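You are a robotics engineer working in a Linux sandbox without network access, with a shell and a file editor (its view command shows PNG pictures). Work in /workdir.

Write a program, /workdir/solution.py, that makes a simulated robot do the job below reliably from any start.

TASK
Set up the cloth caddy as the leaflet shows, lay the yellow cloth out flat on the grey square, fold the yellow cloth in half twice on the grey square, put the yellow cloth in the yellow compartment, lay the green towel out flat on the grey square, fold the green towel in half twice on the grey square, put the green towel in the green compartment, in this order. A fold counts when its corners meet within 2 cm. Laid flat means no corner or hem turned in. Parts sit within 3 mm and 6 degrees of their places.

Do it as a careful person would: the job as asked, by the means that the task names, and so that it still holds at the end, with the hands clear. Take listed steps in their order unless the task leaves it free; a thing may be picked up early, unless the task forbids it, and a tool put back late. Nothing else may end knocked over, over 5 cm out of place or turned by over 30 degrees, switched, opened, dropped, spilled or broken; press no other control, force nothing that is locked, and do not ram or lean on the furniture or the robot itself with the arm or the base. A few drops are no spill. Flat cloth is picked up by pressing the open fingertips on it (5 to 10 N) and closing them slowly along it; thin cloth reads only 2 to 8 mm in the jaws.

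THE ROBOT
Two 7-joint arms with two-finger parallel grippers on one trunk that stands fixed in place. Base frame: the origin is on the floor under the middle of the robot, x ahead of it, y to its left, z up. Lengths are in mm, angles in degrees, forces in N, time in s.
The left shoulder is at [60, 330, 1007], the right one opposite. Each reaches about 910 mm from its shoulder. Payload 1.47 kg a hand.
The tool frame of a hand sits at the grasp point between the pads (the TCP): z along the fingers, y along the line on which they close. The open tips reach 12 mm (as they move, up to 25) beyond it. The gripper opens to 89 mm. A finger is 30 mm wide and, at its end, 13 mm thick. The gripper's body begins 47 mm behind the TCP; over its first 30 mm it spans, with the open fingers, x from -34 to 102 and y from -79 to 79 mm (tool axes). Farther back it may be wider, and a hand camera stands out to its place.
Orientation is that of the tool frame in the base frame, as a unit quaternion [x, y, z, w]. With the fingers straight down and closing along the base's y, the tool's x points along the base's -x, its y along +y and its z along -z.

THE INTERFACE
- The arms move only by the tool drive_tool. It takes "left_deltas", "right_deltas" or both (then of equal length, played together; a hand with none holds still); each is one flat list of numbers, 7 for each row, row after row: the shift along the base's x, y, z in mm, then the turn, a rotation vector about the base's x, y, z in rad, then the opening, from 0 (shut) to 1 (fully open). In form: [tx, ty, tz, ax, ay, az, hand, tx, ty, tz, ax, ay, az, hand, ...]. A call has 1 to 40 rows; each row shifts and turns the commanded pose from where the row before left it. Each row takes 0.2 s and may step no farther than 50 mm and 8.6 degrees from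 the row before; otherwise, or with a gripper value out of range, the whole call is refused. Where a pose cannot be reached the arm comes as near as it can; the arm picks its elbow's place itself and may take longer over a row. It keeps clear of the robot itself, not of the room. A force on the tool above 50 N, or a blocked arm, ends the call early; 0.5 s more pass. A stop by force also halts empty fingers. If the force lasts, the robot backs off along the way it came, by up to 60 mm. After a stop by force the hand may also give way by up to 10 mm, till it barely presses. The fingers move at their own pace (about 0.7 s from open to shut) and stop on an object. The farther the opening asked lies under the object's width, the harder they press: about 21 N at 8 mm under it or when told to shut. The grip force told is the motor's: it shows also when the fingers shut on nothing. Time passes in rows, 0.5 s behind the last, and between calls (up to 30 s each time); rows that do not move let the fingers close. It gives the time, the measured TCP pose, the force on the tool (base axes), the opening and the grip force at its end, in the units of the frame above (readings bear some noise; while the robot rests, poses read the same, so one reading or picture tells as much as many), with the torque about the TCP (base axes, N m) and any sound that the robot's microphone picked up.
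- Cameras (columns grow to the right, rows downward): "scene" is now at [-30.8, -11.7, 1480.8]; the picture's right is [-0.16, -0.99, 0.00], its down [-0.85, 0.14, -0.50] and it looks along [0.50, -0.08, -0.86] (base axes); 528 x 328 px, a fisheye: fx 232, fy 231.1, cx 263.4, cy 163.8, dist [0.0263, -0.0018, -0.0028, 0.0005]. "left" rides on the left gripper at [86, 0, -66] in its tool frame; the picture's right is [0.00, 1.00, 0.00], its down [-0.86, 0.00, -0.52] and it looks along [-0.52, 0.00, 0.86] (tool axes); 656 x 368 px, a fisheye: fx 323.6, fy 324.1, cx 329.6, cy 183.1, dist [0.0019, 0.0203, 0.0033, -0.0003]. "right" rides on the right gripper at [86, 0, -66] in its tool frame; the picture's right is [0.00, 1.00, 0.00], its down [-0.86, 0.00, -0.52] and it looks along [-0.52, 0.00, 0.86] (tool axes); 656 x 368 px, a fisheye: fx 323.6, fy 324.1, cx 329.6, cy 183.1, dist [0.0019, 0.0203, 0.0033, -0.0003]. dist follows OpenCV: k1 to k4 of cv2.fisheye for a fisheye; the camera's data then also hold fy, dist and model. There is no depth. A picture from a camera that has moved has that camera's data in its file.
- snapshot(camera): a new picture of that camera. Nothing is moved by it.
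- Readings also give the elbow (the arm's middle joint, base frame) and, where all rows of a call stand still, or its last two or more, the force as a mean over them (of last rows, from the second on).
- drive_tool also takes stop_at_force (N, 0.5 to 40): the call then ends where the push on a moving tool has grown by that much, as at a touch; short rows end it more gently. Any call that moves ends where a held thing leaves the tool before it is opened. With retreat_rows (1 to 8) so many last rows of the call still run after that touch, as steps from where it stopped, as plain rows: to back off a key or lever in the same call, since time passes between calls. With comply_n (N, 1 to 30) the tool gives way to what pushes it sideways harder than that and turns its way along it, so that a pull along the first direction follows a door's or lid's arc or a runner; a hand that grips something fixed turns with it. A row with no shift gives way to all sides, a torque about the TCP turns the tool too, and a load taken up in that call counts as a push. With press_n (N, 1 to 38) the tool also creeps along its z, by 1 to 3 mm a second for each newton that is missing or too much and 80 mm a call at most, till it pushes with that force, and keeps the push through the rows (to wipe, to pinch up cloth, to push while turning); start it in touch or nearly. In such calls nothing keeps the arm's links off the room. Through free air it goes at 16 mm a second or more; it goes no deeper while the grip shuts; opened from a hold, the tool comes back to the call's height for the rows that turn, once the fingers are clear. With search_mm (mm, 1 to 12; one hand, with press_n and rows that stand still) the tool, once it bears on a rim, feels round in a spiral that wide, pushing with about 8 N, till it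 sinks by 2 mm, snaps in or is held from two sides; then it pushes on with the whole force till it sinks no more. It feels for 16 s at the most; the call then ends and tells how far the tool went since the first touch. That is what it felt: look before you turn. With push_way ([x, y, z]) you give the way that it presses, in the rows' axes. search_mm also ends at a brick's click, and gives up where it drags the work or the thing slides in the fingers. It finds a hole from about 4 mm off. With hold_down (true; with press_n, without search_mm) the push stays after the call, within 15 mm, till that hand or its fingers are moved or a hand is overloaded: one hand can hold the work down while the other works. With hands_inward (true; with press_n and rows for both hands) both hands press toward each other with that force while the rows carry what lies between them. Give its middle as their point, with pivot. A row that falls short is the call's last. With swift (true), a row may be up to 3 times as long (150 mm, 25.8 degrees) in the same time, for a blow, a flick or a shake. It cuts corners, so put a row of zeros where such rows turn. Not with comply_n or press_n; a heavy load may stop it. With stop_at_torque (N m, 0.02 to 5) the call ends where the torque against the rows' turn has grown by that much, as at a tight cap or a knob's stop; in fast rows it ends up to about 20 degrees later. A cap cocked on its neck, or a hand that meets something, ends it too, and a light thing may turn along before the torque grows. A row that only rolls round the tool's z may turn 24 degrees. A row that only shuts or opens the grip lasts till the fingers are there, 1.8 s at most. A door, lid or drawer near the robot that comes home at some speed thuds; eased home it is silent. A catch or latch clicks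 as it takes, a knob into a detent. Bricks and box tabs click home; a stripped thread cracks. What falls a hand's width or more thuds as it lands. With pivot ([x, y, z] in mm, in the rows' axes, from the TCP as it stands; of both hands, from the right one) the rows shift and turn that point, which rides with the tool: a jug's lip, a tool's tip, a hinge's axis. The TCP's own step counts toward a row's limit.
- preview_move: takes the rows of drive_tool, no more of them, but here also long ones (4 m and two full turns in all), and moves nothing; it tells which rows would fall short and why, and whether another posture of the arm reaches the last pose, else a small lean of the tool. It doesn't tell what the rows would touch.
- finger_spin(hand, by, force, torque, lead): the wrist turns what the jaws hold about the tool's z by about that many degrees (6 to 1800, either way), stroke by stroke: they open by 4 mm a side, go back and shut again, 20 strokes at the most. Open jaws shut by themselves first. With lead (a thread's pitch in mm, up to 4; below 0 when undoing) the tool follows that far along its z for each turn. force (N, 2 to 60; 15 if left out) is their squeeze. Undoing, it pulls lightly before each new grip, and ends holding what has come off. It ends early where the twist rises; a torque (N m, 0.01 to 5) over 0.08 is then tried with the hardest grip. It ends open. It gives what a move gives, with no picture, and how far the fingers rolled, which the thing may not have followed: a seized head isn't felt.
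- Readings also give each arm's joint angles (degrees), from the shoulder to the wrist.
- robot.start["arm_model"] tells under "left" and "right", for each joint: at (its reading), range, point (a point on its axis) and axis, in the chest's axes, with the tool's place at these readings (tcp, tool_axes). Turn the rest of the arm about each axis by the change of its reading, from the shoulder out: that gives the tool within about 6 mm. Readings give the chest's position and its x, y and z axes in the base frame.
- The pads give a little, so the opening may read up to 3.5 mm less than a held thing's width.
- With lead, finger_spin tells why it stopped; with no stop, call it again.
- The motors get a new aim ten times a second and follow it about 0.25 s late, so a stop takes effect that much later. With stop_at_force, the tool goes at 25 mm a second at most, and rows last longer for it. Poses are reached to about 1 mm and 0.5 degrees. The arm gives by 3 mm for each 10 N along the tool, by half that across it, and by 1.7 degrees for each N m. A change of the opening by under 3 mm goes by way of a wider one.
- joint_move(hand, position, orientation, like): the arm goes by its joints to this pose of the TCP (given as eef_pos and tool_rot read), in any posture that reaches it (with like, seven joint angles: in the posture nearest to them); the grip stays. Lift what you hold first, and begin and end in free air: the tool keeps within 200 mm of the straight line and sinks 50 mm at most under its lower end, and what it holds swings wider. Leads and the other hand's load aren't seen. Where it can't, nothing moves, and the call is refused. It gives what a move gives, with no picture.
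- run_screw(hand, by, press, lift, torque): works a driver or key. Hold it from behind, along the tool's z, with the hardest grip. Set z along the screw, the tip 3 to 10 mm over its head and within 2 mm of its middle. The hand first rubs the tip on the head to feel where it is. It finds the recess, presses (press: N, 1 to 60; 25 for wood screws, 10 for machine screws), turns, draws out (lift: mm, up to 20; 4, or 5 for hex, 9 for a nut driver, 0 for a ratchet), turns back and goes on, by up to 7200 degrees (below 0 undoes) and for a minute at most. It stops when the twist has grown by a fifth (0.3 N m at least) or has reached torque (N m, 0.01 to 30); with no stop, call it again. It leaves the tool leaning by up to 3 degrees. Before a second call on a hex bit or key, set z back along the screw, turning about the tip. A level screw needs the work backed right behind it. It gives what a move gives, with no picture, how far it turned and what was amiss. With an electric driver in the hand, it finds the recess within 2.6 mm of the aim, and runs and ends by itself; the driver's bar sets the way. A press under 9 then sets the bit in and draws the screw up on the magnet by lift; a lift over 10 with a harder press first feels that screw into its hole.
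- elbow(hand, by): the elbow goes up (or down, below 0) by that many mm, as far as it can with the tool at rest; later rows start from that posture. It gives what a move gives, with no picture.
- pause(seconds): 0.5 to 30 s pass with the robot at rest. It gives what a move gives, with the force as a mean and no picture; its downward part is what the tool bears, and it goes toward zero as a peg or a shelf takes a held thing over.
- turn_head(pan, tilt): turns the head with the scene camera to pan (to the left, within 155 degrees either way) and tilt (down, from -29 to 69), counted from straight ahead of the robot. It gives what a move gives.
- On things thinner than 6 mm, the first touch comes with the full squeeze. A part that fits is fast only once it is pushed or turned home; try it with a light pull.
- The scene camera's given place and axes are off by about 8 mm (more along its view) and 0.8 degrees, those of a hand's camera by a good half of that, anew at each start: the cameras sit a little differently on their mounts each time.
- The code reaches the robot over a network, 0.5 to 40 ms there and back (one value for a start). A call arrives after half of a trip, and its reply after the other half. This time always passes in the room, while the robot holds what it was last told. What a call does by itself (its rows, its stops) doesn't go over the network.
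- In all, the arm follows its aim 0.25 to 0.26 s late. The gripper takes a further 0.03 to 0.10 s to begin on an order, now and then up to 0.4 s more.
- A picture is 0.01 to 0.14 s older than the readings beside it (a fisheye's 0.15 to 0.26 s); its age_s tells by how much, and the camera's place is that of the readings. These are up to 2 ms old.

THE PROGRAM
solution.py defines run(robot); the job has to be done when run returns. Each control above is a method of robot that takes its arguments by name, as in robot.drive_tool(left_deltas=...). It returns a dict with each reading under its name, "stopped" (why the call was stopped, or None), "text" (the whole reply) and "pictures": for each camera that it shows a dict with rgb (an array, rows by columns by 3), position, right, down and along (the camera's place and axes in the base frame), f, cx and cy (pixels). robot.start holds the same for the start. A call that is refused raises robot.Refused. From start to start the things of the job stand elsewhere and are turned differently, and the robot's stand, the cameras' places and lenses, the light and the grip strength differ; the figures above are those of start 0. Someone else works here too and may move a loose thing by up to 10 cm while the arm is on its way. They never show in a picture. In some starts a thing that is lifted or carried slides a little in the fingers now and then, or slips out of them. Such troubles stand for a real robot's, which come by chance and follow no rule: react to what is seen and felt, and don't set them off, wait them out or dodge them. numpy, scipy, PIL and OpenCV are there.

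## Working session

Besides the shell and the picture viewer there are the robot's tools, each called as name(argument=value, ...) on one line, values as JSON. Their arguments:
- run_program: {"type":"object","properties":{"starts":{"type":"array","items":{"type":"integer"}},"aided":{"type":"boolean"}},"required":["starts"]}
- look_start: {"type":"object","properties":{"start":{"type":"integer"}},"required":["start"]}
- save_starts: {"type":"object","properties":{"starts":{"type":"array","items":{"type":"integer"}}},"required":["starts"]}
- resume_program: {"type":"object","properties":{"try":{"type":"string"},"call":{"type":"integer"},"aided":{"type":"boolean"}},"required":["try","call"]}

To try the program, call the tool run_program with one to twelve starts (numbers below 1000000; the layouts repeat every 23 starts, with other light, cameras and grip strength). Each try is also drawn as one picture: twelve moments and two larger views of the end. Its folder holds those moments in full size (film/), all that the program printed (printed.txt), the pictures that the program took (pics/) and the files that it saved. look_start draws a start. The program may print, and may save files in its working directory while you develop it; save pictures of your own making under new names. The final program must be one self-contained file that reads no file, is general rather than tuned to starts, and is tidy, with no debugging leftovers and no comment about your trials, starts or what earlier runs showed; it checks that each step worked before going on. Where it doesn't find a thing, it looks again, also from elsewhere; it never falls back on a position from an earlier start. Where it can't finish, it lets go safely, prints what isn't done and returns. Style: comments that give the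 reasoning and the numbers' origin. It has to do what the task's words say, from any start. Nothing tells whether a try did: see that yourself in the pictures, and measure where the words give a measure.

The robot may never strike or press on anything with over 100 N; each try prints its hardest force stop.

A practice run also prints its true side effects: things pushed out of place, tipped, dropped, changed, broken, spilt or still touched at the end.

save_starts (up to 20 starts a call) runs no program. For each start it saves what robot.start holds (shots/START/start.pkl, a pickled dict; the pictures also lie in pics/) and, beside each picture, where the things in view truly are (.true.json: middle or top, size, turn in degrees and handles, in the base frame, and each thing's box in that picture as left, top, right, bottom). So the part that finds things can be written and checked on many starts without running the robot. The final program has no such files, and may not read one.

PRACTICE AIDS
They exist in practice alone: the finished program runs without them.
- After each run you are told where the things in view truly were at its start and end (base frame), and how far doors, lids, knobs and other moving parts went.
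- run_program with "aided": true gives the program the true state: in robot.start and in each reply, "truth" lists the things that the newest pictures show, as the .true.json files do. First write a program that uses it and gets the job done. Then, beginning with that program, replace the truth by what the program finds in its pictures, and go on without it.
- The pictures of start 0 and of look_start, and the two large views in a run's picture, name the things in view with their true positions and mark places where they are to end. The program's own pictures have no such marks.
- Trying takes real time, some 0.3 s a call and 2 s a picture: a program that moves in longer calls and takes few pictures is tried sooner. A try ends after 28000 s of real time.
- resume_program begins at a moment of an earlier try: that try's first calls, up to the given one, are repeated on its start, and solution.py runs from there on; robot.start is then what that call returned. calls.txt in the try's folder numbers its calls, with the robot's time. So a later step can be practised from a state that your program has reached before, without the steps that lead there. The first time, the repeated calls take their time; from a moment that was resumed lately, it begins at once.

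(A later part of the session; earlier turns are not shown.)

```bash
cd /workdir; cat src/p4_cloth.py
```

```text
# ---------------------------------------------------------------- the cloths in pictures

CLOTH = 275                                 # the side of either cloth, measured in the pictures
THICK = {'yellow': 2.3, 'green': 4.5}       # what one layer reads when pinched, that is doubled and squeezed
PINCH = {'yellow': 46, 'green': 54}         # the least opening that gathers a safe ridge; the towel is stiffer
SCOOP = {'yellow': 62, 'green': 46}         # the opening that gets a safe hold on a pack's spine; the thin one yields more
SLANT = 50                                  # the bearing across the cloth when it is folded once


def outline_of(mask, grid):
    """Points 1 mm apart round the mask, counterclockwise."""
    line = max(cv2.findContours(mask.astype(np.uint8), cv2.RETR_EXTERNAL, cv2.CHAIN_APPROX_NONE)[0], key=cv2.contourArea)
    points = grid.xy(line[:, 0])
    if cross(points, np.roll(points, -1, 0)).sum() < 0:
        points = points[::-1]
    points = ndi.gaussian_filter1d(points, 1.0, axis=0, mode='wrap')
    points = np.vstack([points, points[:1]])
    run = np.r_[0, np.cumsum(norm(np.diff(points, axis=0)))]
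    return np.stack([np.interp(np.arange(run[-1]), run, xy) for xy in points.T], 1)


def line_through(points):
    """A point on the best line, its direction from the first point on, and the scatter about it."""
    middle = points.mean(0)
    _, spread, axes = np.linalg.svd(points - middle, full_matrices=False)
    return middle, axes[0] * np.sign(axes[0] @ (points[-1] - points[0])), spread[1] / np.sqrt(len(points))


@dataclass
class Corner:
    tip: np.ndarray
    inward: np.ndarray
    index: int          # along the outline
    doubt: float        # about 2 for a true corner of the cloth, 8 for a mere bulge
    angle: float = 0


def corners_of(outline, leg=26):
    """Where the outline bends sharply. A true corner is square and pointed and has straight legs."""
    before, after = np.roll(outline, 10, 0) - outline, np.roll(outline, -10, 0) - outline
    bend = 180 - np.degrees(np.arctan2(cross(after, before), (before * after).sum(1))) % 360
    corners = []
    for i in np.flatnonzero((bend > 40) & (bend == ndi.maximum_filter1d(bend, 17, mode='wrap'))):
        (p, d, rough), (q, e, rough_too) = (line_through(outline.take(i + way * np.arange(4, leg), 0, mode='wrap')) for way in (-1, 1))
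        angle = (bearing(d) - bearing(e)) % 360
        if 25 < angle < 150:
            tip = p + d * cross(q - p, e) / cross(d, e)
            blunt = norm(outline - tip).min()
            corners.append(Corner(tip, unit(d + e), i, abs(angle - 90) / 15 + blunt / 1.2 + max(rough, rough_too) / 0.4, angle))
    return corners


class Shape:
    """What a picture from above shows of a cloth whose edges lie at height z."""

    def __init__(self, view, grid, mask, z):
        self.outline = outline_of(mask, grid)
        self.centre, self.cover = grid.middle(mask), mask.sum() / CLOTH ** 2
        # The outermost points: far left, far right, near right and near left.
        self.turn = wrap(oblong(self.outline)[3], 90)
        self.quad = np.array([self.outline[np.argmax(self.outline @ heading(self.turn + way))] for way in (45, -45, -135, 135)])
        self.sides = norm(self.quad - np.roll(self.quad, -1, 0))
        self.fill = mask.sum() / cv2.contourArea(self.quad.astype(np.float32))
        # A hem or fold lying on the cloth shows as a sharp step in brightness, of some 4 % a mm.
        light = np.log(cv2.GaussianBlur(view.plan(view.rgb[..., 1], grid, z).astype(np.float32), (0, 0), 1.2) + 8)
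        steps = np.hypot(ndi.sobel(light, 0), ndi.sobel(light, 1)) / 8 * ndi.binary_erosion(mask, iterations=5)
        self.seams = (steps > 0.04).sum()
        self.corners = corners_of(self.outline)
        for corner in self.corners:
            near = norm(grid.points - corner.tip - 22 * corner.inward) < 26
            corner.doubt += abs(corner.angle - 90) / 15 + np.clip((np.sort(steps[near])[-40] - 0.018) * 60, 0, 2.5)
        for p in cv2.approxPolyDP(cv2.convexHull(self.outline.astype(np.float32)), 7, True)[:, 0]:
            if all(norm(corner.tip - p) > 30 for corner in self.corners):
                self.corners.append(self.bulge(np.argmin(norm(self.outline - p))))
        self.image, self.grid, self.mask = view.plan(view.rgb, grid, z), grid, mask  #D

    def bulge(self, i):
        along = self.outline[(i + 18) % len(self.outline)] - self.outline[i - 18]
        return Corner(self.outline[i], unit(vec(-along[1], along[0])), i, 8)

    def edge(self, p, way):
        """Where the line from p along way leaves the cloth."""
        near = np.abs(cross(self.outline - p, way)) < 1.5
        return p + way * ((self.outline[near] - p) @ way).max()

    def blunt(self):
        """The outermost points that are no true corners."""
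        return [p for p in self.quad if not any(norm(corner.tip - p) < 10 and 60 < corner.angle < 108 for corner in self.corners)]

    def flat(self):
        """A corner turned in leaves a blunt one, and a hem turned in takes 4 % or more of the area."""
        return not self.blunt() and self.cover > 0.965 and 0.96 < self.fill < 1.06 and self.sides.min() > 0.93 * CLOTH and self.seams < 400

    def save(self, tag, marks={}):  #D
        im = self.image[..., ::-1].copy(); px = lambda p: tuple(int(x) for x in ((self.grid.centre - p[:2]) / self.grid.mm + self.grid.half)[::-1])  #D
        for p in self.outline[::4]: im[px(p)[::-1]] = (255, 0, 0)  #D
        for c in self.corners: cv2.circle(im, px(c.tip), 3, (0, 0, 255), 1); cv2.putText(im, '%.1f/%d' % (c.doubt, c.angle), (px(c.tip)[0] + 6, px(c.tip)[1] - 6), 0, 0.42, (255, 255, 255), 1)  #D
        for h, p in marks.items(): cv2.putText(im, h[0].upper(), (px(p)[0] - 5, px(p)[1] + 5), 0, 0.6, (255, 0, 255), 2)  #D
        self.tag = tag; cv2.imwrite(f'top{tag}.png', im)  #D


# ---------------------------------------------------------------- handling a cloth

def leaning_to_reach(hand, p, yaw):
    """Beyond 695 from the shoulder, each degree of lean gains some 4 mm."""
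    return attitude(yaw, np.clip((radius(hand, p) - 695) / 4, 0, 40), azimuth(hand, p))


def within_wrist(hand, p, yaw):
    middle = 180 + azimuth(hand, p)
    return np.clip(yaw, middle - 165, middle + 165)


def clearance(places):
    """How far each hand's place is from the other's arm, seen from above."""
    gaps = []
    for hand in BOTH:
        arm, other = places[hand][:2] - SHOULDER[hand], places[OTHER[hand]][:2] - SHOULDER[hand]
        gaps.append(norm(other - arm * np.clip(other @ arm / (arm @ arm), 0, 1)))
    return min(gaps)


def facing(hand, across=90):
    """For hands only 100 apart along the bearing across: each leans away from the other, its camera outside."""
    yaw = across + 180 * (hand == L)
    return attitude(yaw, 11, yaw)


def side_by_side(middle, width, across=90, lean=0):
    return {hand: (middle + SIDE[hand] * at(heading(across), 0) * width / 2, facing(hand, across) + attitude(0, lean, 0)) for hand in BOTH}


class Cloth:
    """One cloth on its way from its heap to its compartment."""

    def __init__(self, arms, colour, square, caddy):
        self.arms, self.colour, self.square, self.caddy = arms, colour, square, caddy
        self.jaw, self.thick = PINCH[colour], THICK[colour]
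        self.place = None       # where it should be now
        self.let_go_at = 0      # +1 or -1 if it was just spread and let go at the far or near side
        self.tag = ''  #D

    # -- looking

    def patches(self, view, grid, z):
        """The patches of its colour, largest first, without the caddy's floor and the leaflet behind."""
        mask = view.plan(view.colourness(self.colour), grid, z) > 0.5
        found = [blob for blob in grid.blobs(mask, 5000, 1.3 * CLOTH ** 2)
                 if grid.middle(blob)[0] < self.square[0] + 270 and not self.caddy.covers(grid.middle(blob))]
        return sorted(found, key=lambda blob: -blob.sum())

    def view_of(self, p, height):
        # From a little nearer than p, so that the open fingers hide nothing of a flat cloth.
        hand = min(BOTH, key=lambda hand: radius(hand, p))
        short = max(0, radius(hand, p) - 680)
        view = self.arms.look(hand, p - (25, 0) - short * heading(azimuth(hand, p)), height, 180, np.degrees(short / height))
        for hand in BOTH:
            self.arms.untwist(hand)
        return view

    def look(self, layers=1):
        def guesses():
            if self.place is not None:
                yield self.place
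            for scene in scene_views(self.arms):
                grid = Grid(self.square, (330, 750), 3)
                yield from (grid.middle(blob) for blob in self.patches(scene, grid, 15)[:3])

        z = self.thick * (layers - 0.5)
        for guess in guesses():
            for _ in range(3):
                view, grid = self.view_of(guess, 410 if layers < 4 else 330), Grid(guess, 270)
                found = self.patches(view, grid, z)
                if not found:
                    break
                shape = Shape(view, grid, ndi.binary_fill_holes(found[0]), z)
                if norm(shape.centre - guess) < 70:
                    self.place = shape.centre
                    shape.save(f'{self.arms.shots:03d}{self.tag}'); log('look', shape.tag, 't', self.arms.last['time'], 'cover', shape.cover, 'centre', shape.centre, 'sides', shape.sides, 'fill', shape.fill, 'seams', shape.seams, 'oblong', vec(*oblong(shape.outline)[1:]))  #D
                    return shape
                guess = shape.centre
        raise Failed(f'the {self.colour} cloth was not found on the table')

    def on_square(self, shape):
        return np.abs(shape.outline - self.square).max() < SQUARE

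    # -- pinching and letting go

    def pinch(self, poses, jaw, force=7, layers=1):
        """Presses the open fingers on the cloth at {hand: (p, a)}, closes them slowly and lifts a little."""
        arms = self.arms

        def at_height(z):
            # A leaning finger, 30 wide, touches with its corner first.
            return {hand: (*tips_at(at(p, z + 15 * np.sin(np.radians(norm(a[1:])))), a), jaw) for hand, (p, a) in poses.items()}

        arms.path([at_height(90), at_height(9 + 1.5 * self.thick * (layers - 1))])
        arms.path([at_height(-10)], stop_at_force=3)
        arms.jaw.update(dict.fromkeys(poses, 0))
        widths = (*[jaw] * 3 * (len(poses) - 1), *np.arange(jaw - 9, 8, -11.5), 0, 0)
        arms.rows(dict.fromkeys(poses, [[0] * 6 + [width / FULL_OPENING] for width in widths]), press_n=force, push_way=[0, 0, -1])
        stopped = arms.last['stopped']
        o = [arms.opening(hand) for hand in poses]; z = [arms.place(hand)[2] for hand in poses]; f = [arms.last[hand + '_ft_force'][2] for hand in poses]  #D
        arms.lift_off(poses, 10, force)
        log('  pinch', *poses, jaw, 'z', np.array(z), np.array([arms.place(hand)[2] for hand in poses]), 'f', f, 'open', o, [arms.opening(hand) for hand in poses])  #D
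        return not stopped and all(arms.holds(hand) for hand in poses)

    def corner_pose(self, hand, corner, jaw, ridge=0, twist=0):
        """Where and how to pinch a corner, with both fingers just inside its two hems.

        ridge is the wanted angle of the gathered ridge to the corner's middle line, and twist the
        turn that the hand is to make afterwards. They give way to the arm's reach and the wrist's stop.
        """
        inward, choices = bearing(corner.inward), []
        for angle in range(-45, 46, 15):
            p = corner.tip + sum(heading(inward + k) * max(16, 3 + (jaw / 2 + 6) * abs(np.sin(np.radians(angle - k)))) for k in (-45, 45))
            if not corner.angle:
                p = corner.tip + 36 * corner.inward
            out = azimuth(hand, p) + wrap(inward + angle - azimuth(hand, p), 180)
            lean = lean_to_reach(hand, p, out)      # only along the ridge, or one finger would not touch
            for flip in (0, 180):
                wound = wrap(inward + angle + flip - azimuth(hand, p) - 180)
                now, later = abs(wound), abs(wound + twist)
                cost = abs(angle - ridge) / 15 + lean / 5 + max(now, later) / 200 + max(0, now - 150) / 3 + max(0, later - 150) / 8
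                choices.append((cost, p, attitude(azimuth(hand, p) + 180 + np.clip(wound, -168, 168), min(lean, 32), out)))
        return min(choices, key=lambda choice: choice[0])[1:]

    def hover(self, p, a, jaw):
        return (*tips_at(at(p, 90), a), jaw)

    def seen_again(self, hand, corner, within):
        """The corner as the hand's camera now shows it, since it may have moved; None if it is gone."""
        view, grid = self.arms.view(hand), Grid(corner.tip, within + 40)
        mask = view.plan(view.colourness(self.colour), grid, 2) > 0.5
        if mask.sum() < 500:
            return None
        same = [c for c in corners_of(outline_of(mask, grid), 22) if norm(c.tip - corner.tip) < within and c.inward @ corner.inward > 0.6]
        if same and corner.angle:
            return min(same, key=lambda c: norm(c.tip - corner.tip) + 4 * c.doubt)
        return corner if mask[norm(grid.points - corner.tip - 32 * corner.inward) < 5].any() else None

    def take_corner(self, hand, corner, within=45, **wishes):
        """Returns the corner as it was taken, or None."""
        for jaw in self.jaw + vec(0, 5, 10):
            self.arms.move(hand, *self.hover(*self.corner_pose(hand, corner, jaw, **wishes), jaw), wait=1)
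            corner = self.seen_again(hand, corner, within)
            if corner is None or self.pinch({hand: self.corner_pose(hand, corner, jaw, **wishes)}, jaw):
                return corner
        return None

    def let_go(self, hands):
        self.arms.grip(hands, 40)
        self.arms.rise(hands, 110)

    def unpinch(self, shifts, jaw):
        """The pinch run backwards, which smooths the ridge out again, while each hand moves by its shift."""
        arms = self.arms
        rows = {hand: [[0] * 7] * 5 + [[*shift / 4, 0, 0, 0, 0, width / FULL_OPENING]
                                       for width in np.linspace(max(arms.opening(hand) + 6, 14), jaw, 4)]
                for hand, shift in shifts.items()}
        arms.jaw.update(dict.fromkeys(shifts, jaw))
        arms.rows(rows, press_n=4, push_way=[0, 0, -1])
        arms.lift_off(shifts, 110, 4)

    def trail(self, hand, yaw):
        """Lifts the cloth clear and lays it down in a trail across the square, which brings out corners."""
        arms, side = self.arms, SIDE[hand]

        def pose(y, z, lean, way):
            return {hand: (at(self.square + (-45, side * y), z), attitude(yaw, lean, -side * way))}

        first = at(0.7 * arms.p[hand][:2] + 0.3 * (self.square - (45, 0)), 300)
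        arms.path([{hand: (first, attitude(yaw, 20, azimuth(hand, first)))}, pose(-60, 390, 30, 70), pose(-135, 385, 40, 70)])
        if arms.holds(hand):
            arms.path([pose(-80, 320, 40, 70), pose(20, 215, 30, 80), pose(140, 70, 30, 80), pose(220, 36, 20, 90)], step=45)
        self.let_go([hand])
        self.place = self.square + (-45, side * 60)

    def put_down(self):
        """Frees both hands after a step that went wrong, without letting the cloth fall."""
        arms = self.arms
        holding = [hand for hand in BOTH if arms.holds(hand)]
        if not holding or arms.p[holding[0]][2] < 100:
            return self.let_go(BOTH)
        spare = OTHER[holding[0]]
        arms.path([{spare: (None, None, 54)}, {spare: PARK[spare]}])
        self.trail(holding[0], 180)

    # -- laying it flat

    def best_pair(self, shape):
        """Two corners, one for each hand, that seem to be the ends of one hem, or None."""
        choices = []
        for left, right in permutations(shape.corners, 2):
            corners, apart, way = {L: left, R: right}, norm(left.tip - right.tip), unit(left.tip - right.tip)
            far = max(radius(hand, c.tip + 32 * c.inward) for hand, c in corners.items())
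            if not 105 < apart < 1.17 * CLOTH or way[1] < -0.25 or far > 775:
                continue
            i, j = sorted((left.index, right.index))
            arcs = shape.outline[i:j], np.vstack([shape.outline[j:], shape.outline[:i]])
            crooked = min(np.abs(cross(arc - left.tip, way)).max() for arc in arcs)
            between = abs(wrap(bearing(left.inward) - bearing(right.inward)))
            # Corners that were just let go are the likeliest to be creased: better take the other two.
            doubts = sorted(min(c.doubt + np.clip(self.let_go_at * (c.tip[0] - self.square[0]) / 100, -0.8, 0.8), 8.5) for c in (left, right))
            cost = (doubts[0] + 0.7 * doubts[1] + min(crooked / 9, 3) + abs(between - 90) / 22
                    + min(shape.cover, 1) * abs(apart - CLOTH) / 18 + max(0, far - 715) / 25 + 0.7 * (1 - way[1]))
            choices.append((cost, corners))
        cost, corners = min(choices, key=lambda choice: choice[0], default=(np.inf, None))
        return corners if cost < 17 else None

    def take_pair(self, corners, way):
        """Pinches both corners. Returns the yaws that will turn the hem between them square to the robot."""
        arms = self.arms
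        turn = wrap(90 - bearing(corners[L].tip - corners[R].tip))

        def twist(hand, corner):
            return turn + np.clip(wrap(bearing(vec(-way, -SIDE[hand])) - bearing(corner.inward) - turn), -50, 50)

        wishes = {hand: dict(ridge=-SIDE[hand] * way * 45, twist=twist(hand, corners[hand])) for hand in BOTH}
        poses = {hand: self.corner_pose(hand, corners[hand], self.jaw, **wishes[hand]) for hand in BOTH}
        right = poses[R][0]
        crowded = clearance({L: poses[L][0], R: right}) < 160     # the width of a hand
        arms.path([{L: self.hover(*poses[L], self.jaw), R: PARK[R] if crowded else self.hover(*poses[R], self.jaw)}])
        yaws = {}
        for hand in BOTH:
            corner = self.take_corner(hand, corners[hand], 85 if crowded and hand == R else 45, **wishes[hand])
            if corner is None:
                return None
            yaws[hand] = within_wrist(hand, self.square + (100 * way, 110 * SIDE[hand]), arms.a[hand][0] + twist(hand, corner))
            if crowded and hand == L:
                # The left hand swings its corner round the other one, till there is room for the right.
                arm = arms.p[L][:2] - right
                for part in np.linspace(0, 1, 11):
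                    to = right + max(0.92 * norm(arm), 172) * heading(bearing(arm) + part * turn)
                    if clearance({L: to, R: right}) > 168:
                        break
                a = leaning_to_reach(L, to, arms.a[L][0] + part * twist(L, corner)) + attitude(0, 10, -90)
                arms.move(L, at(to, 60), a, step=25)
        return yaws

    def pulled_taut(self, waypoint, force=1.5):
        """Parts the hands till the cloth between them is taut, and returns how far they are apart."""
        for hand in BOTH:
            self.arms.sync(hand)
        self.arms.path([waypoint], stop_at_force=force)
        return norm(self.arms.place(L) - self.arms.place(R))

    def spread(self, corners, heaped):
        """Hangs the cloth up by two corners and lays it on the square. False if it is still in the hands."""
        arms = self.arms
        # The hem ends up at the side of the square where it is now, so that no hand turns far.
        way = 1 if cross(corners[L].inward + corners[R].inward, corners[L].tip - corners[R].tip) < 0 else -1
        yaws = self.take_pair(corners, way)
        if yaws is None:
            return False
        width = norm(arms.p[L] - arms.p[R])
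        if heaped:
            # Pulled open low over the table first: if the corners are opposite ones, it stays spread out.
            along, middle = unit((arms.p[L] - arms.p[R])[:2]), (arms.p[L] + arms.p[R])[:2] / 2
            room = 160 - abs(along[0]) * CLOTH / 2
            middle = vec(np.clip(middle[0], self.square[0] - 20 - room, self.square[0] - 20 + room),
                         max(middle[1], self.square[1] - 160 + along[1] * CLOTH / 2))

            def low(width):
                places = {hand: middle + SIDE[hand] * along * width / 2 for hand in BOTH}
                return {hand: (at(p, 75), leaning_to_reach(hand, p, arms.a[hand][0]) + attitude(0, 8, -90 * SIDE[hand]))
                        for hand, p in places.items()}

            arms.path([low(width)])
            width = self.pulled_taut(low(CLOTH), 2)
            log('  low', width)  #D
            if width > CLOTH - 6:
                arms.rise(BOTH, -35)
                return False

        def both(x, z, width, lean, apart):
            # Leaning apart at the top keeps the wrists clear of each other.
            return {hand: (at(self.square + (x, SIDE[hand] * width / 2), z),
                           attitude(yaws[hand], lean, 0) + attitude(0, apart, -90 * SIDE[hand])) for hand in BOTH}

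        arms.path([{hand: (arms.p[hand] + 100 * UP,) for hand in BOTH}, both(-25, 340, min(width - 8, CLOTH - 50), 10, 15)])
        width = self.pulled_taut(both(-25, 340, CLOTH + 8, 10, 15)) - 5
        log('  way', way, 'stretched', width, arms.opening(L), arms.opening(R))  #D
        if not (arms.holds(L) and arms.holds(R)) or width > CLOTH - 3:
            return False
        end, apart = way * (CLOTH / 2 - 14) - 8, np.clip((175 - width) / 3, 0, 15)

        def before_end(by, z, down=0):
            x = end - way * by
            return both(x, z, width, (1 - down) * max(15, (x + 105) / 9) + down * way * 12, (1 - down) * 12 + down * apart)

        # One swift swing out and back: the lower hem flies outward and lands, and the rest is drawn off it.
        arms.path([before_end(130, CLOTH + 58)], wait=3)
        swing = ((170, CLOTH + 58), (250, CLOTH + 53), (290, CLOTH + 28), (240, CLOTH - 42), (160, CLOTH - 132, 0.4),
                 (95, 68, 0.8), (60, 48, 1), (30, 42, 1), (0, 38, 1))
        arms.path([before_end(*point) for point in swing], step=140, turn=20, swift=True, wait=1)
        self.place, self.let_go_at = self.square, way
        if apart > 4 or max(arms.p[hand][2] for hand in BOTH) > 52:
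            return False
        if way < 0:
            arms.path([both(end - 4, 35, width, 0, 0)], step=10)
        self.unpinch({hand: vec(0, 0.3 * SIDE[hand] * self.jaw) for hand in BOTH}, self.jaw + 2)
        return True

    def pull_out(self, shape, outermost, count):
        """Takes one corner, to drag the cloth onto the square or, if it is there, to trail it out anew."""
        arms = self.arms
        hand = L if shape.centre[1] > self.square[1] - 130 else R
        corners = shape.corners + [shape.bulge(i) for i in range(0, len(shape.outline), 25)]
        corners = [c for c in corners if radius(hand, c.tip + 32 * c.inward) < 775]
        if not corners:
            raise Failed(f'the {self.colour} cloth is out of reach')
        # Corners near the table's front edge, which is 40 short of the square's, come last.
        corner = min(corners, key=lambda c: (0 if outermost else c.doubt) - norm(c.tip - shape.centre) / 200
                     + 20 * (c.tip[0] < self.square[0] - 185) + max(0, radius(hand, c.tip + 32 * c.inward) - 755) / 3)
        shape.save(shape.tag, {hand: corner.tip + 32 * corner.inward})  #D
        arms.path([{OTHER[hand]: PARK[OTHER[hand]]}])
        if self.take_corner(hand, corner) is None:
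            self.let_go([hand])
        elif self.astray(shape):
            self.tag = '_d'  #D
            to = self.square + (-15, 10) + 125 * unit(self.square - (35, 0) - shape.centre)
            yaw = arms.a[hand][0] + np.clip(wrap(bearing(shape.centre - to) - bearing(corner.inward)), -60, 60)
            a = leaning_to_reach(hand, to, within_wrist(hand, to, yaw))
            arms.path([{hand: (arms.p[hand] + 15 * UP,)}, {hand: (at(to, 45), a)}], step=35)
            self.let_go([hand])
            self.place = to + 110 * unit(shape.centre - to)
        else:
            self.tag = '_t'  #D
            self.trail(hand, 180 + SIDE[hand] * (60, -30, 90)[count % 3])

    def draw_out(self, shape, corner, count=0):
        """A small corner can knot itself under. Drawn through lightly shut jaws, it is rolled out again."""
        arms, jaw = self.arms, 52
        out = heading(shape.turn + 45 + 90 * round(wrap(bearing(corner - shape.centre) - shape.turn - 45) / 90))
        tip, hand = shape.edge(oblong(shape.outline)[0], out), L if out[1] > 0 else R
        other, p, held = OTHER[hand], tip - (jaw / 2 - 4) * out, tip - 160 * out
        a = attitude(easy_yaw(hand, p, bearing(out) + 90, 180))
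        side = azimuth(hand, p) + wrap(a[0] - azimuth(hand, p), 180)
        a = attitude(a[0], min(lean_to_reach(hand, p, side), 32), side)
        yaw = easy_yaw(other, held, bearing(out))
        holding = attitude(within_wrist(other, held, yaw), 12, yaw)

        def closeup(tag):  #D
            b = attitude(within_wrist(hand, tip, easy_yaw(hand, tip, bearing(-out))), 12, bearing(-out))  #D
            arms.path([{other: PARK[other], hand: (at(tip + 70 * out, 200) - rotation(b).apply(CAMERA), b, FULL_OPENING)}, {hand: (at(tip + 70 * out, 105) - rotation(b).apply(CAMERA), b)}], wait=3)  #D
            cv2.imwrite(f'peek{arms.shots:03d}{tag}.png', arms.view(hand).rgb[..., ::-1]); arms.rise([hand], 100)  #D
        closeup('knot')  #D
        arms.path([{hand: self.hover(p, a, jaw), other: self.hover(held, holding, 0)}])
        low = 15 * np.sin(np.radians(norm(a[1:])))
        arms.path([{hand: tips_at(at(p, low + 12), a), other: tips_at(at(held, 14), holding)}])
        arms.move(hand, *tips_at(at(p, -8), a), stop_at_force=3)
        arms.press(hand, 7, 3)
        sunk = arms.p[hand][2] - tips_at(at(p, 0), a)[0][2]
        shut = (1.0, 0.5, 1.5, 0)[count % 4]
        arms.path([{hand: (*tips_at(at(p - (jaw - w) / 2 * out, sunk), a), w)} for w in np.linspace(jaw, shut, 6)[1:]], wait=2, press_n=7, push_way=[0, 0, -1])
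        o = arms.opening(hand), arms.last[hand + '_finger_force']  #D
        arms.lift_off([hand], 6, 7)
        cv2.imwrite(f'peek{arms.shots:03d}inknot.png', arms.view(hand).rgb[..., ::-1])  #D
        arms.move(other, *tips_at(at(held, -8), holding), stop_at_force=3)
        arms.press(other, 20, 4, hold_down=True)
        for _ in range(4):
            arms.move(hand, arms.p[hand] + at(10 * out, 14), step=6, stop_at_force=22)
            log('   draw', arms.opening(hand), arms.last[hand + '_finger_force'], arms.last[hand + '_ft_force'], arms.last[other + '_ft_force'])  #D
        log('  drew out', hand, shut, o)  #D
        arms.grip([hand], 30)
        arms.lift_off(BOTH, 100, 20)
        closeup('unknot')  #D

    def astray(self, shape):
        return np.any(np.abs(shape.centre - self.square) > (115, 130))

    def lay_flat(self, shape=None):
        covers = []
        for count in range(25):
            shape = shape or self.look()
            if shape.flat() and self.on_square(shape):
                log('FLAT', self.colour, self.arms.last['time'])  #D
                return shape
            if self.arms.last['time'] > 800: break  #D
            covers.append(shape.cover)
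            # A corner that is still under after a good spread will not fall out by itself.
            if len(covers) > 1 and min(covers[-2:]) > 0.94 and len(shape.blunt()) == 1 and shape.seams < 400 and not self.astray(shape):
                self.tag = '_k'  #D
                self.draw_out(shape, shape.blunt()[0], count)
                covers, shape = [0], None
                continue
            stuck = len(covers) > 2 and max(covers[-3:]) < 0.66 and covers[-1] < covers[-3] + 0.08
            pair = None if stuck or self.astray(shape) else self.best_pair(shape)
            self.let_go_at = 0
            if pair:
                shape.save(shape.tag, {h: c.tip + 32 * c.inward for h, c in pair.items()}); self.tag = '_s'  #D
                if not self.spread(pair, shape.cover < 0.7):
                    self.tag = '_x'  #D
                    self.put_down()
            else:
                self.pull_out(shape, stuck, count)
                covers = [] if stuck else covers
            shape = None
        raise Failed(f'the {self.colour} cloth could not be laid flat')
```

```bash
cd /workdir; cat src/p5_fold.py; cat src/m_cloth.py; cat dev/xs.py
```

```text
    # -- folding: both hands lift the cloth by the ends of the crease, and lay it down as it hangs

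    def lay_folded(self, pose, stroke=True):
        """pose(by, z, down) holds the crease by that much before its place. The hems land first, swung outward."""
        arms, half = self.arms, CLOTH / 2
        if not (arms.path([pose(half + 72, half + 42, 0)], step=35, wait=3) and arms.holds(L) and arms.holds(R)):
            return False
        log('  hang', arms.opening(L), arms.opening(R))  #D
        swing = ((half + 52, half + 22, 0), (half - 15, half - 28, 0.2), (70, 65, 0.6), (35, 45, 1), (12, 39, 1), (0, 38, 1))
        if not arms.path([pose(*point) for point in swing], step=140, turn=20, swift=True, wait=1):
            return False
        if stroke:
            # Drawn back half open, the upper fingers stroke the gathered ridge down flat.
            arms.grip(BOTH, 27)
            return arms.path([pose(-38, 42, 1), pose(-52, 110, 1)], step=20)
        arms.path([{hand: (p, a, 44) for hand, (p, a) in pose(0, 43, 1).items()}], wait=2)
        return arms.path([pose(-42, 110, 1)], step=20)

    def fold_once(self, shape):
        """The strip is laid at a slant, so that each hand can get at one of its long edges."""
        arms, quad = self.arms, shape.quad
        along = unit(quad[0] + quad[3] - quad[1] - quad[2])
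        places = {hand: shape.edge(quad.mean(0), SIDE[hand] * along) - 18 * SIDE[hand] * along for hand in BOTH}
        a = attitude(bearing(along))
        arms.path([{hand: self.hover(places[hand], a, self.jaw) for hand in BOTH}])
        if not self.pinch({hand: (places[hand], a) for hand in BOTH}, self.jaw):
            return False

        def both(middle, z, width, turn=0, lean=0):
            return {hand: (at(middle + SIDE[hand] * heading(90 + turn) * width / 2, z), attitude(90 + turn, lean, turn)) for hand in BOTH}

        middle, width = (places[L] + places[R]) / 2, norm(places[L] - places[R])
        if not arms.path([both(middle, CLOTH / 2 + 48, width - 3)], step=30):
            return False
        width = self.pulled_taut(both(middle, CLOTH / 2 + 48, width + 20)) - 4
        self.place = self.square + (-12, np.clip(-self.square[1] / 5, -10, 10))
        crease = self.place - (CLOTH / 4 - 12) * heading(SLANT)
        return self.lay_folded(lambda by, z, down: both(crease + by * heading(SLANT), z, width, SLANT, 35))

    def fold_again(self, shape, jaw=78, force=9, inset=26, skew=4, stroke=False):
        """Leaves the pack with its spine toward the robot and its four corners at the far left."""
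        arms = self.arms
        middle, _, _, angle = oblong(shape.outline)
        across = SLANT + wrap(angle + 90 - SLANT, 180)
        middle = middle + 2 * heading(across - 90)      # the lower half is drawn a little short as it lands
        # The lower layer rises inside the upper one's ridge; only a tall ridge, from wide jaws, holds both.
        insets = {L: inset, R: 22}
        places = {hand: shape.edge(middle, SIDE[hand] * heading(across)) - insets[hand] * SIDE[hand] * heading(across) for hand in BOTH}
        places[L] = places[L] - skew * heading(across - 90)
        above = {hand: self.hover(places[hand], facing(hand, across), jaw) for hand in BOTH}
        arms.path([{hand: (p + vec(0, 100 * SIDE[hand], 60), a, jaw) for hand, (p, a, jaw) in above.items()}, above])
        done = self.pinch({hand: (places[hand], facing(hand, across)) for hand in BOTH}, jaw, force, 2)
        middle, width = (arms.p[L] + arms.p[R])[:2] / 2, norm(arms.p[L] - arms.p[R])
        self.place = self.square + (-5, -self.square[1] / 2)
        crease, high = self.place - (CLOTH / 4 - 12, 0), CLOTH / 2 + 52
        done = done and arms.path([side_by_side(at(middle, 110), width, across), side_by_side(at(middle - (20, 0), high), width, across, 12),
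                                   side_by_side(at(self.place, high), width, 90, 15)], step=30)
        done = done and self.lay_folded(lambda by, z, down: side_by_side(at(crease + (by, 0), z), width, 90, 25 + 10 * down), stroke)
        if done:
            arms.path([{hand: (arms.p[hand] + vec(0, 100 * SIDE[hand], 60),) for hand in BOTH}])
        return done

    def neat(self, shape, layers):
        """Whether the outline is that of a cloth folded to so many layers, with its corners together.

        Corners that are 20 apart make it 10 too large, as one half grows by what the other loses.
        """
        _, length, width, _ = oblong(shape.outline)
        excess = vec(length - CLOTH * 2 / layers, width - CLOTH / 2) - 2 * self.thick
        full = shape.cover * CLOTH ** 2 / (length * width)
        log('  neat', excess, full)  #D
        return self.on_square(shape) and full > 0.87 and np.all((excess > -16) & (excess < (10 if layers == 2 else 4, 4)))

    # -- carrying the folded pack

    def scoop(self, shape):
        """Lifts the pack by the middle of its spine, till it hangs. Returns the length that hangs, or None.

        The far finger holds the pack down while the near one, on the table, pushes the spine up against it.
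        """
        arms, quad, jaw = self.arms, shape.quad, SCOOP[self.colour]
        inward = at(unit(quad[0] + quad[1] - quad[2] - quad[3]), 0)
        step, yaw = 1.5 * self.thick, bearing(inward) + 90      # the pack's thickness when pressed
        far = at(shape.edge(quad.mean(0), -inward[:2]), step) + (jaw - 4) * inward

        def pose(width, up):
            # Tilted so that both fingers bear; their middles are 13 farther apart than their pads.
            level = tips_at(far + up * UP - width / 2 * inward, attitude(yaw))
            return {R: (*swung(level, far + up * UP, np.cross(inward, UP), np.degrees(step / (width + 13))), width)}

        arms.path([{**pose(jaw, 80), L: PARK[L]}, pose(jaw, 3 * self.thick + 9)])
        arms.path([pose(jaw, -12)], stop_at_force=3)
        arms.press(R, 9, 3)
        sunk = arms.p[R][2] - pose(jaw, 0)[R][0][2]
        closing = [pose(width, sunk) for width in np.linspace(jaw, 4 * self.thick, 7)[1:]]
        arms.path(closing + [{R: (None, None, 0)}], wait=1, press_n=9, push_way=[0, 0, -1])
        arms.lift_off([R], 10, 9)
        log('  scoop', jaw, 'sunk', sunk, 'open', arms.opening(R))  #D
        length = CLOTH / 2 - 12 - jaw / 2
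        peel = [{R: tips_at(at(far + by * inward, z), attitude(yaw, 12, yaw - 90))} for by, z in ((20, 55), (60, length + 30), (60, length + 80))]
        return length if arms.holds(R) and arms.path(peel, step=20) and arms.holds(R) else None

    def draw_in(self, centre, way, length, floor):
        """Draws the hanging pack from the bearing way over the wall to centre, so it is never pushed and can't buckle."""
        arms = self.arms
        a = attitude(way + 90, 12, way)

        def pose(by, z):
            return {R: tips_at(at(centre + by * heading(way), z), a)}

        path = [pose(150, length + 25), pose(INNER - 0.35 * length, WALL + 0.6 * length), pose(INNER - 0.8 * length, WALL + 0.1 * length),
                pose(CLOTH / 4 - length, floor + 3 * self.thick + 8)]
        if not (arms.path([pose(150, length + 80)], step=30, wait=2) and arms.path(path, step=20, wait=1) and arms.holds(R)):
            return False
        log('  laid', arms.opening(R))  #D
        arms.grip([R], arms.opening(R) + 16)
        arms.rise([R], 90, step=20)
        return True

    def stowed(self):
        """Seen from above the compartment, all of the colour in it has to stay within its rim."""
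        centre = self.caddy.compartment(self.colour)
        view, grid = self.arms.look(R, centre, 280), Grid(centre, 140)
        cv2.imwrite(f'peek{self.arms.shots:03d}stowed.png', view.rgb[..., ::-1])  #D
        for blob in grid.blobs(view.plan(view.colourness(self.colour), grid, WALL) > 0.5, 5000):
            spread = (grid.points[blob] - centre) @ np.c_[heading(self.caddy.turn), heading(self.caddy.turn + 90)]
            log('  stowed', spread.min(0), spread.max(0))  #D
            if norm(spread.mean(0)) < 60:
                return np.abs(spread).max() < INNER - 3
        return False

    def stow(self, shape):
        length = self.scoop(shape)
        return length and self.draw_in(self.caddy.compartment(self.colour), self.caddy.turn + 90, length, FLOOR) and self.stowed()

    def peek(self, shape, tag):  #D
        arms = self.arms; a = attitude(255, 18, 255); c = shape.quad[0]  #D
        arms.path([{L: (at(c - 85 * heading(255), 180) - rotation(a).apply(CAMERA), a, FULL_OPENING), R: PARK[R]}, {L: (at(c - 85 * heading(255), 100) - rotation(a).apply(CAMERA), a)}], wait=3)  #D
        cv2.imwrite(f'peek{arms.shots:03d}{tag}.png', arms.view(L).rgb[..., ::-1]); arms.rise([L], 100)  #D

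    def unfold(self, shape):
        """Pulls a bad pack open by its top layer, in the middle: a pinch through its stacked corners would tangle them."""
        arms = self.arms
        arms.path([{R: PARK[R]}])
        p = shape.centre + 22 * unit(shape.quad[0] - shape.centre)
        if self.pinch({L: (p, attitude(easy_yaw(L, p, 135, 180)))}, self.jaw, 5, 4):
            self.trail(L, 200)
        else:
            self.let_go([L])


FOLDS = [dict(skew=4), dict(skew=7), dict(skew=4, stroke=True), dict(skew=7, jaw=84)]


def run(robot):
    arms = Arms(robot); k = int(np.argmin(norm(np.array(XS[:12]) + 0.5 - robot.start['left_eef_pos'][:2])))
    square = survey(arms); caddy = find_caddy(arms)
    cloth = Cloth(arms, 'yellow', square, caddy)
    for n in range(4):
        try: shape = cloth.lay_flat()
        except Failed: return
        if not cloth.fold_once(shape): log('fold1 failed'); cloth.put_down(); return
        cloth.tag = 'fold1'; shape = cloth.look(2); fold = FOLDS[(k + n) % 4]; log('VARIANT', fold, cloth.neat(shape, 2))
        if not cloth.fold_again(shape, **fold): log('fold2 failed'); cloth.put_down(); return
        cloth.tag = 'fold2'; shape = cloth.look(4); log('STOWED', cloth.neat(shape, 4))
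        if arms.last['time'] > 480: return
        cloth.tag = '_u'
        if k % 3 == 0: cloth.unfold(shape)

XS = [[442, 135], [531, 92], [383, 81], [457, 69], [453, 92], [440, 141], [384, 72], [438, 149], [380, 92], [481, 114], [388, 48], [453, 90], [384, 72], [454, 88], [440, 142], [434, 160], [423, 187], [363, 146], [444, 127], [456, 78], [438, 146], [452, 95], [457, 68]]
```

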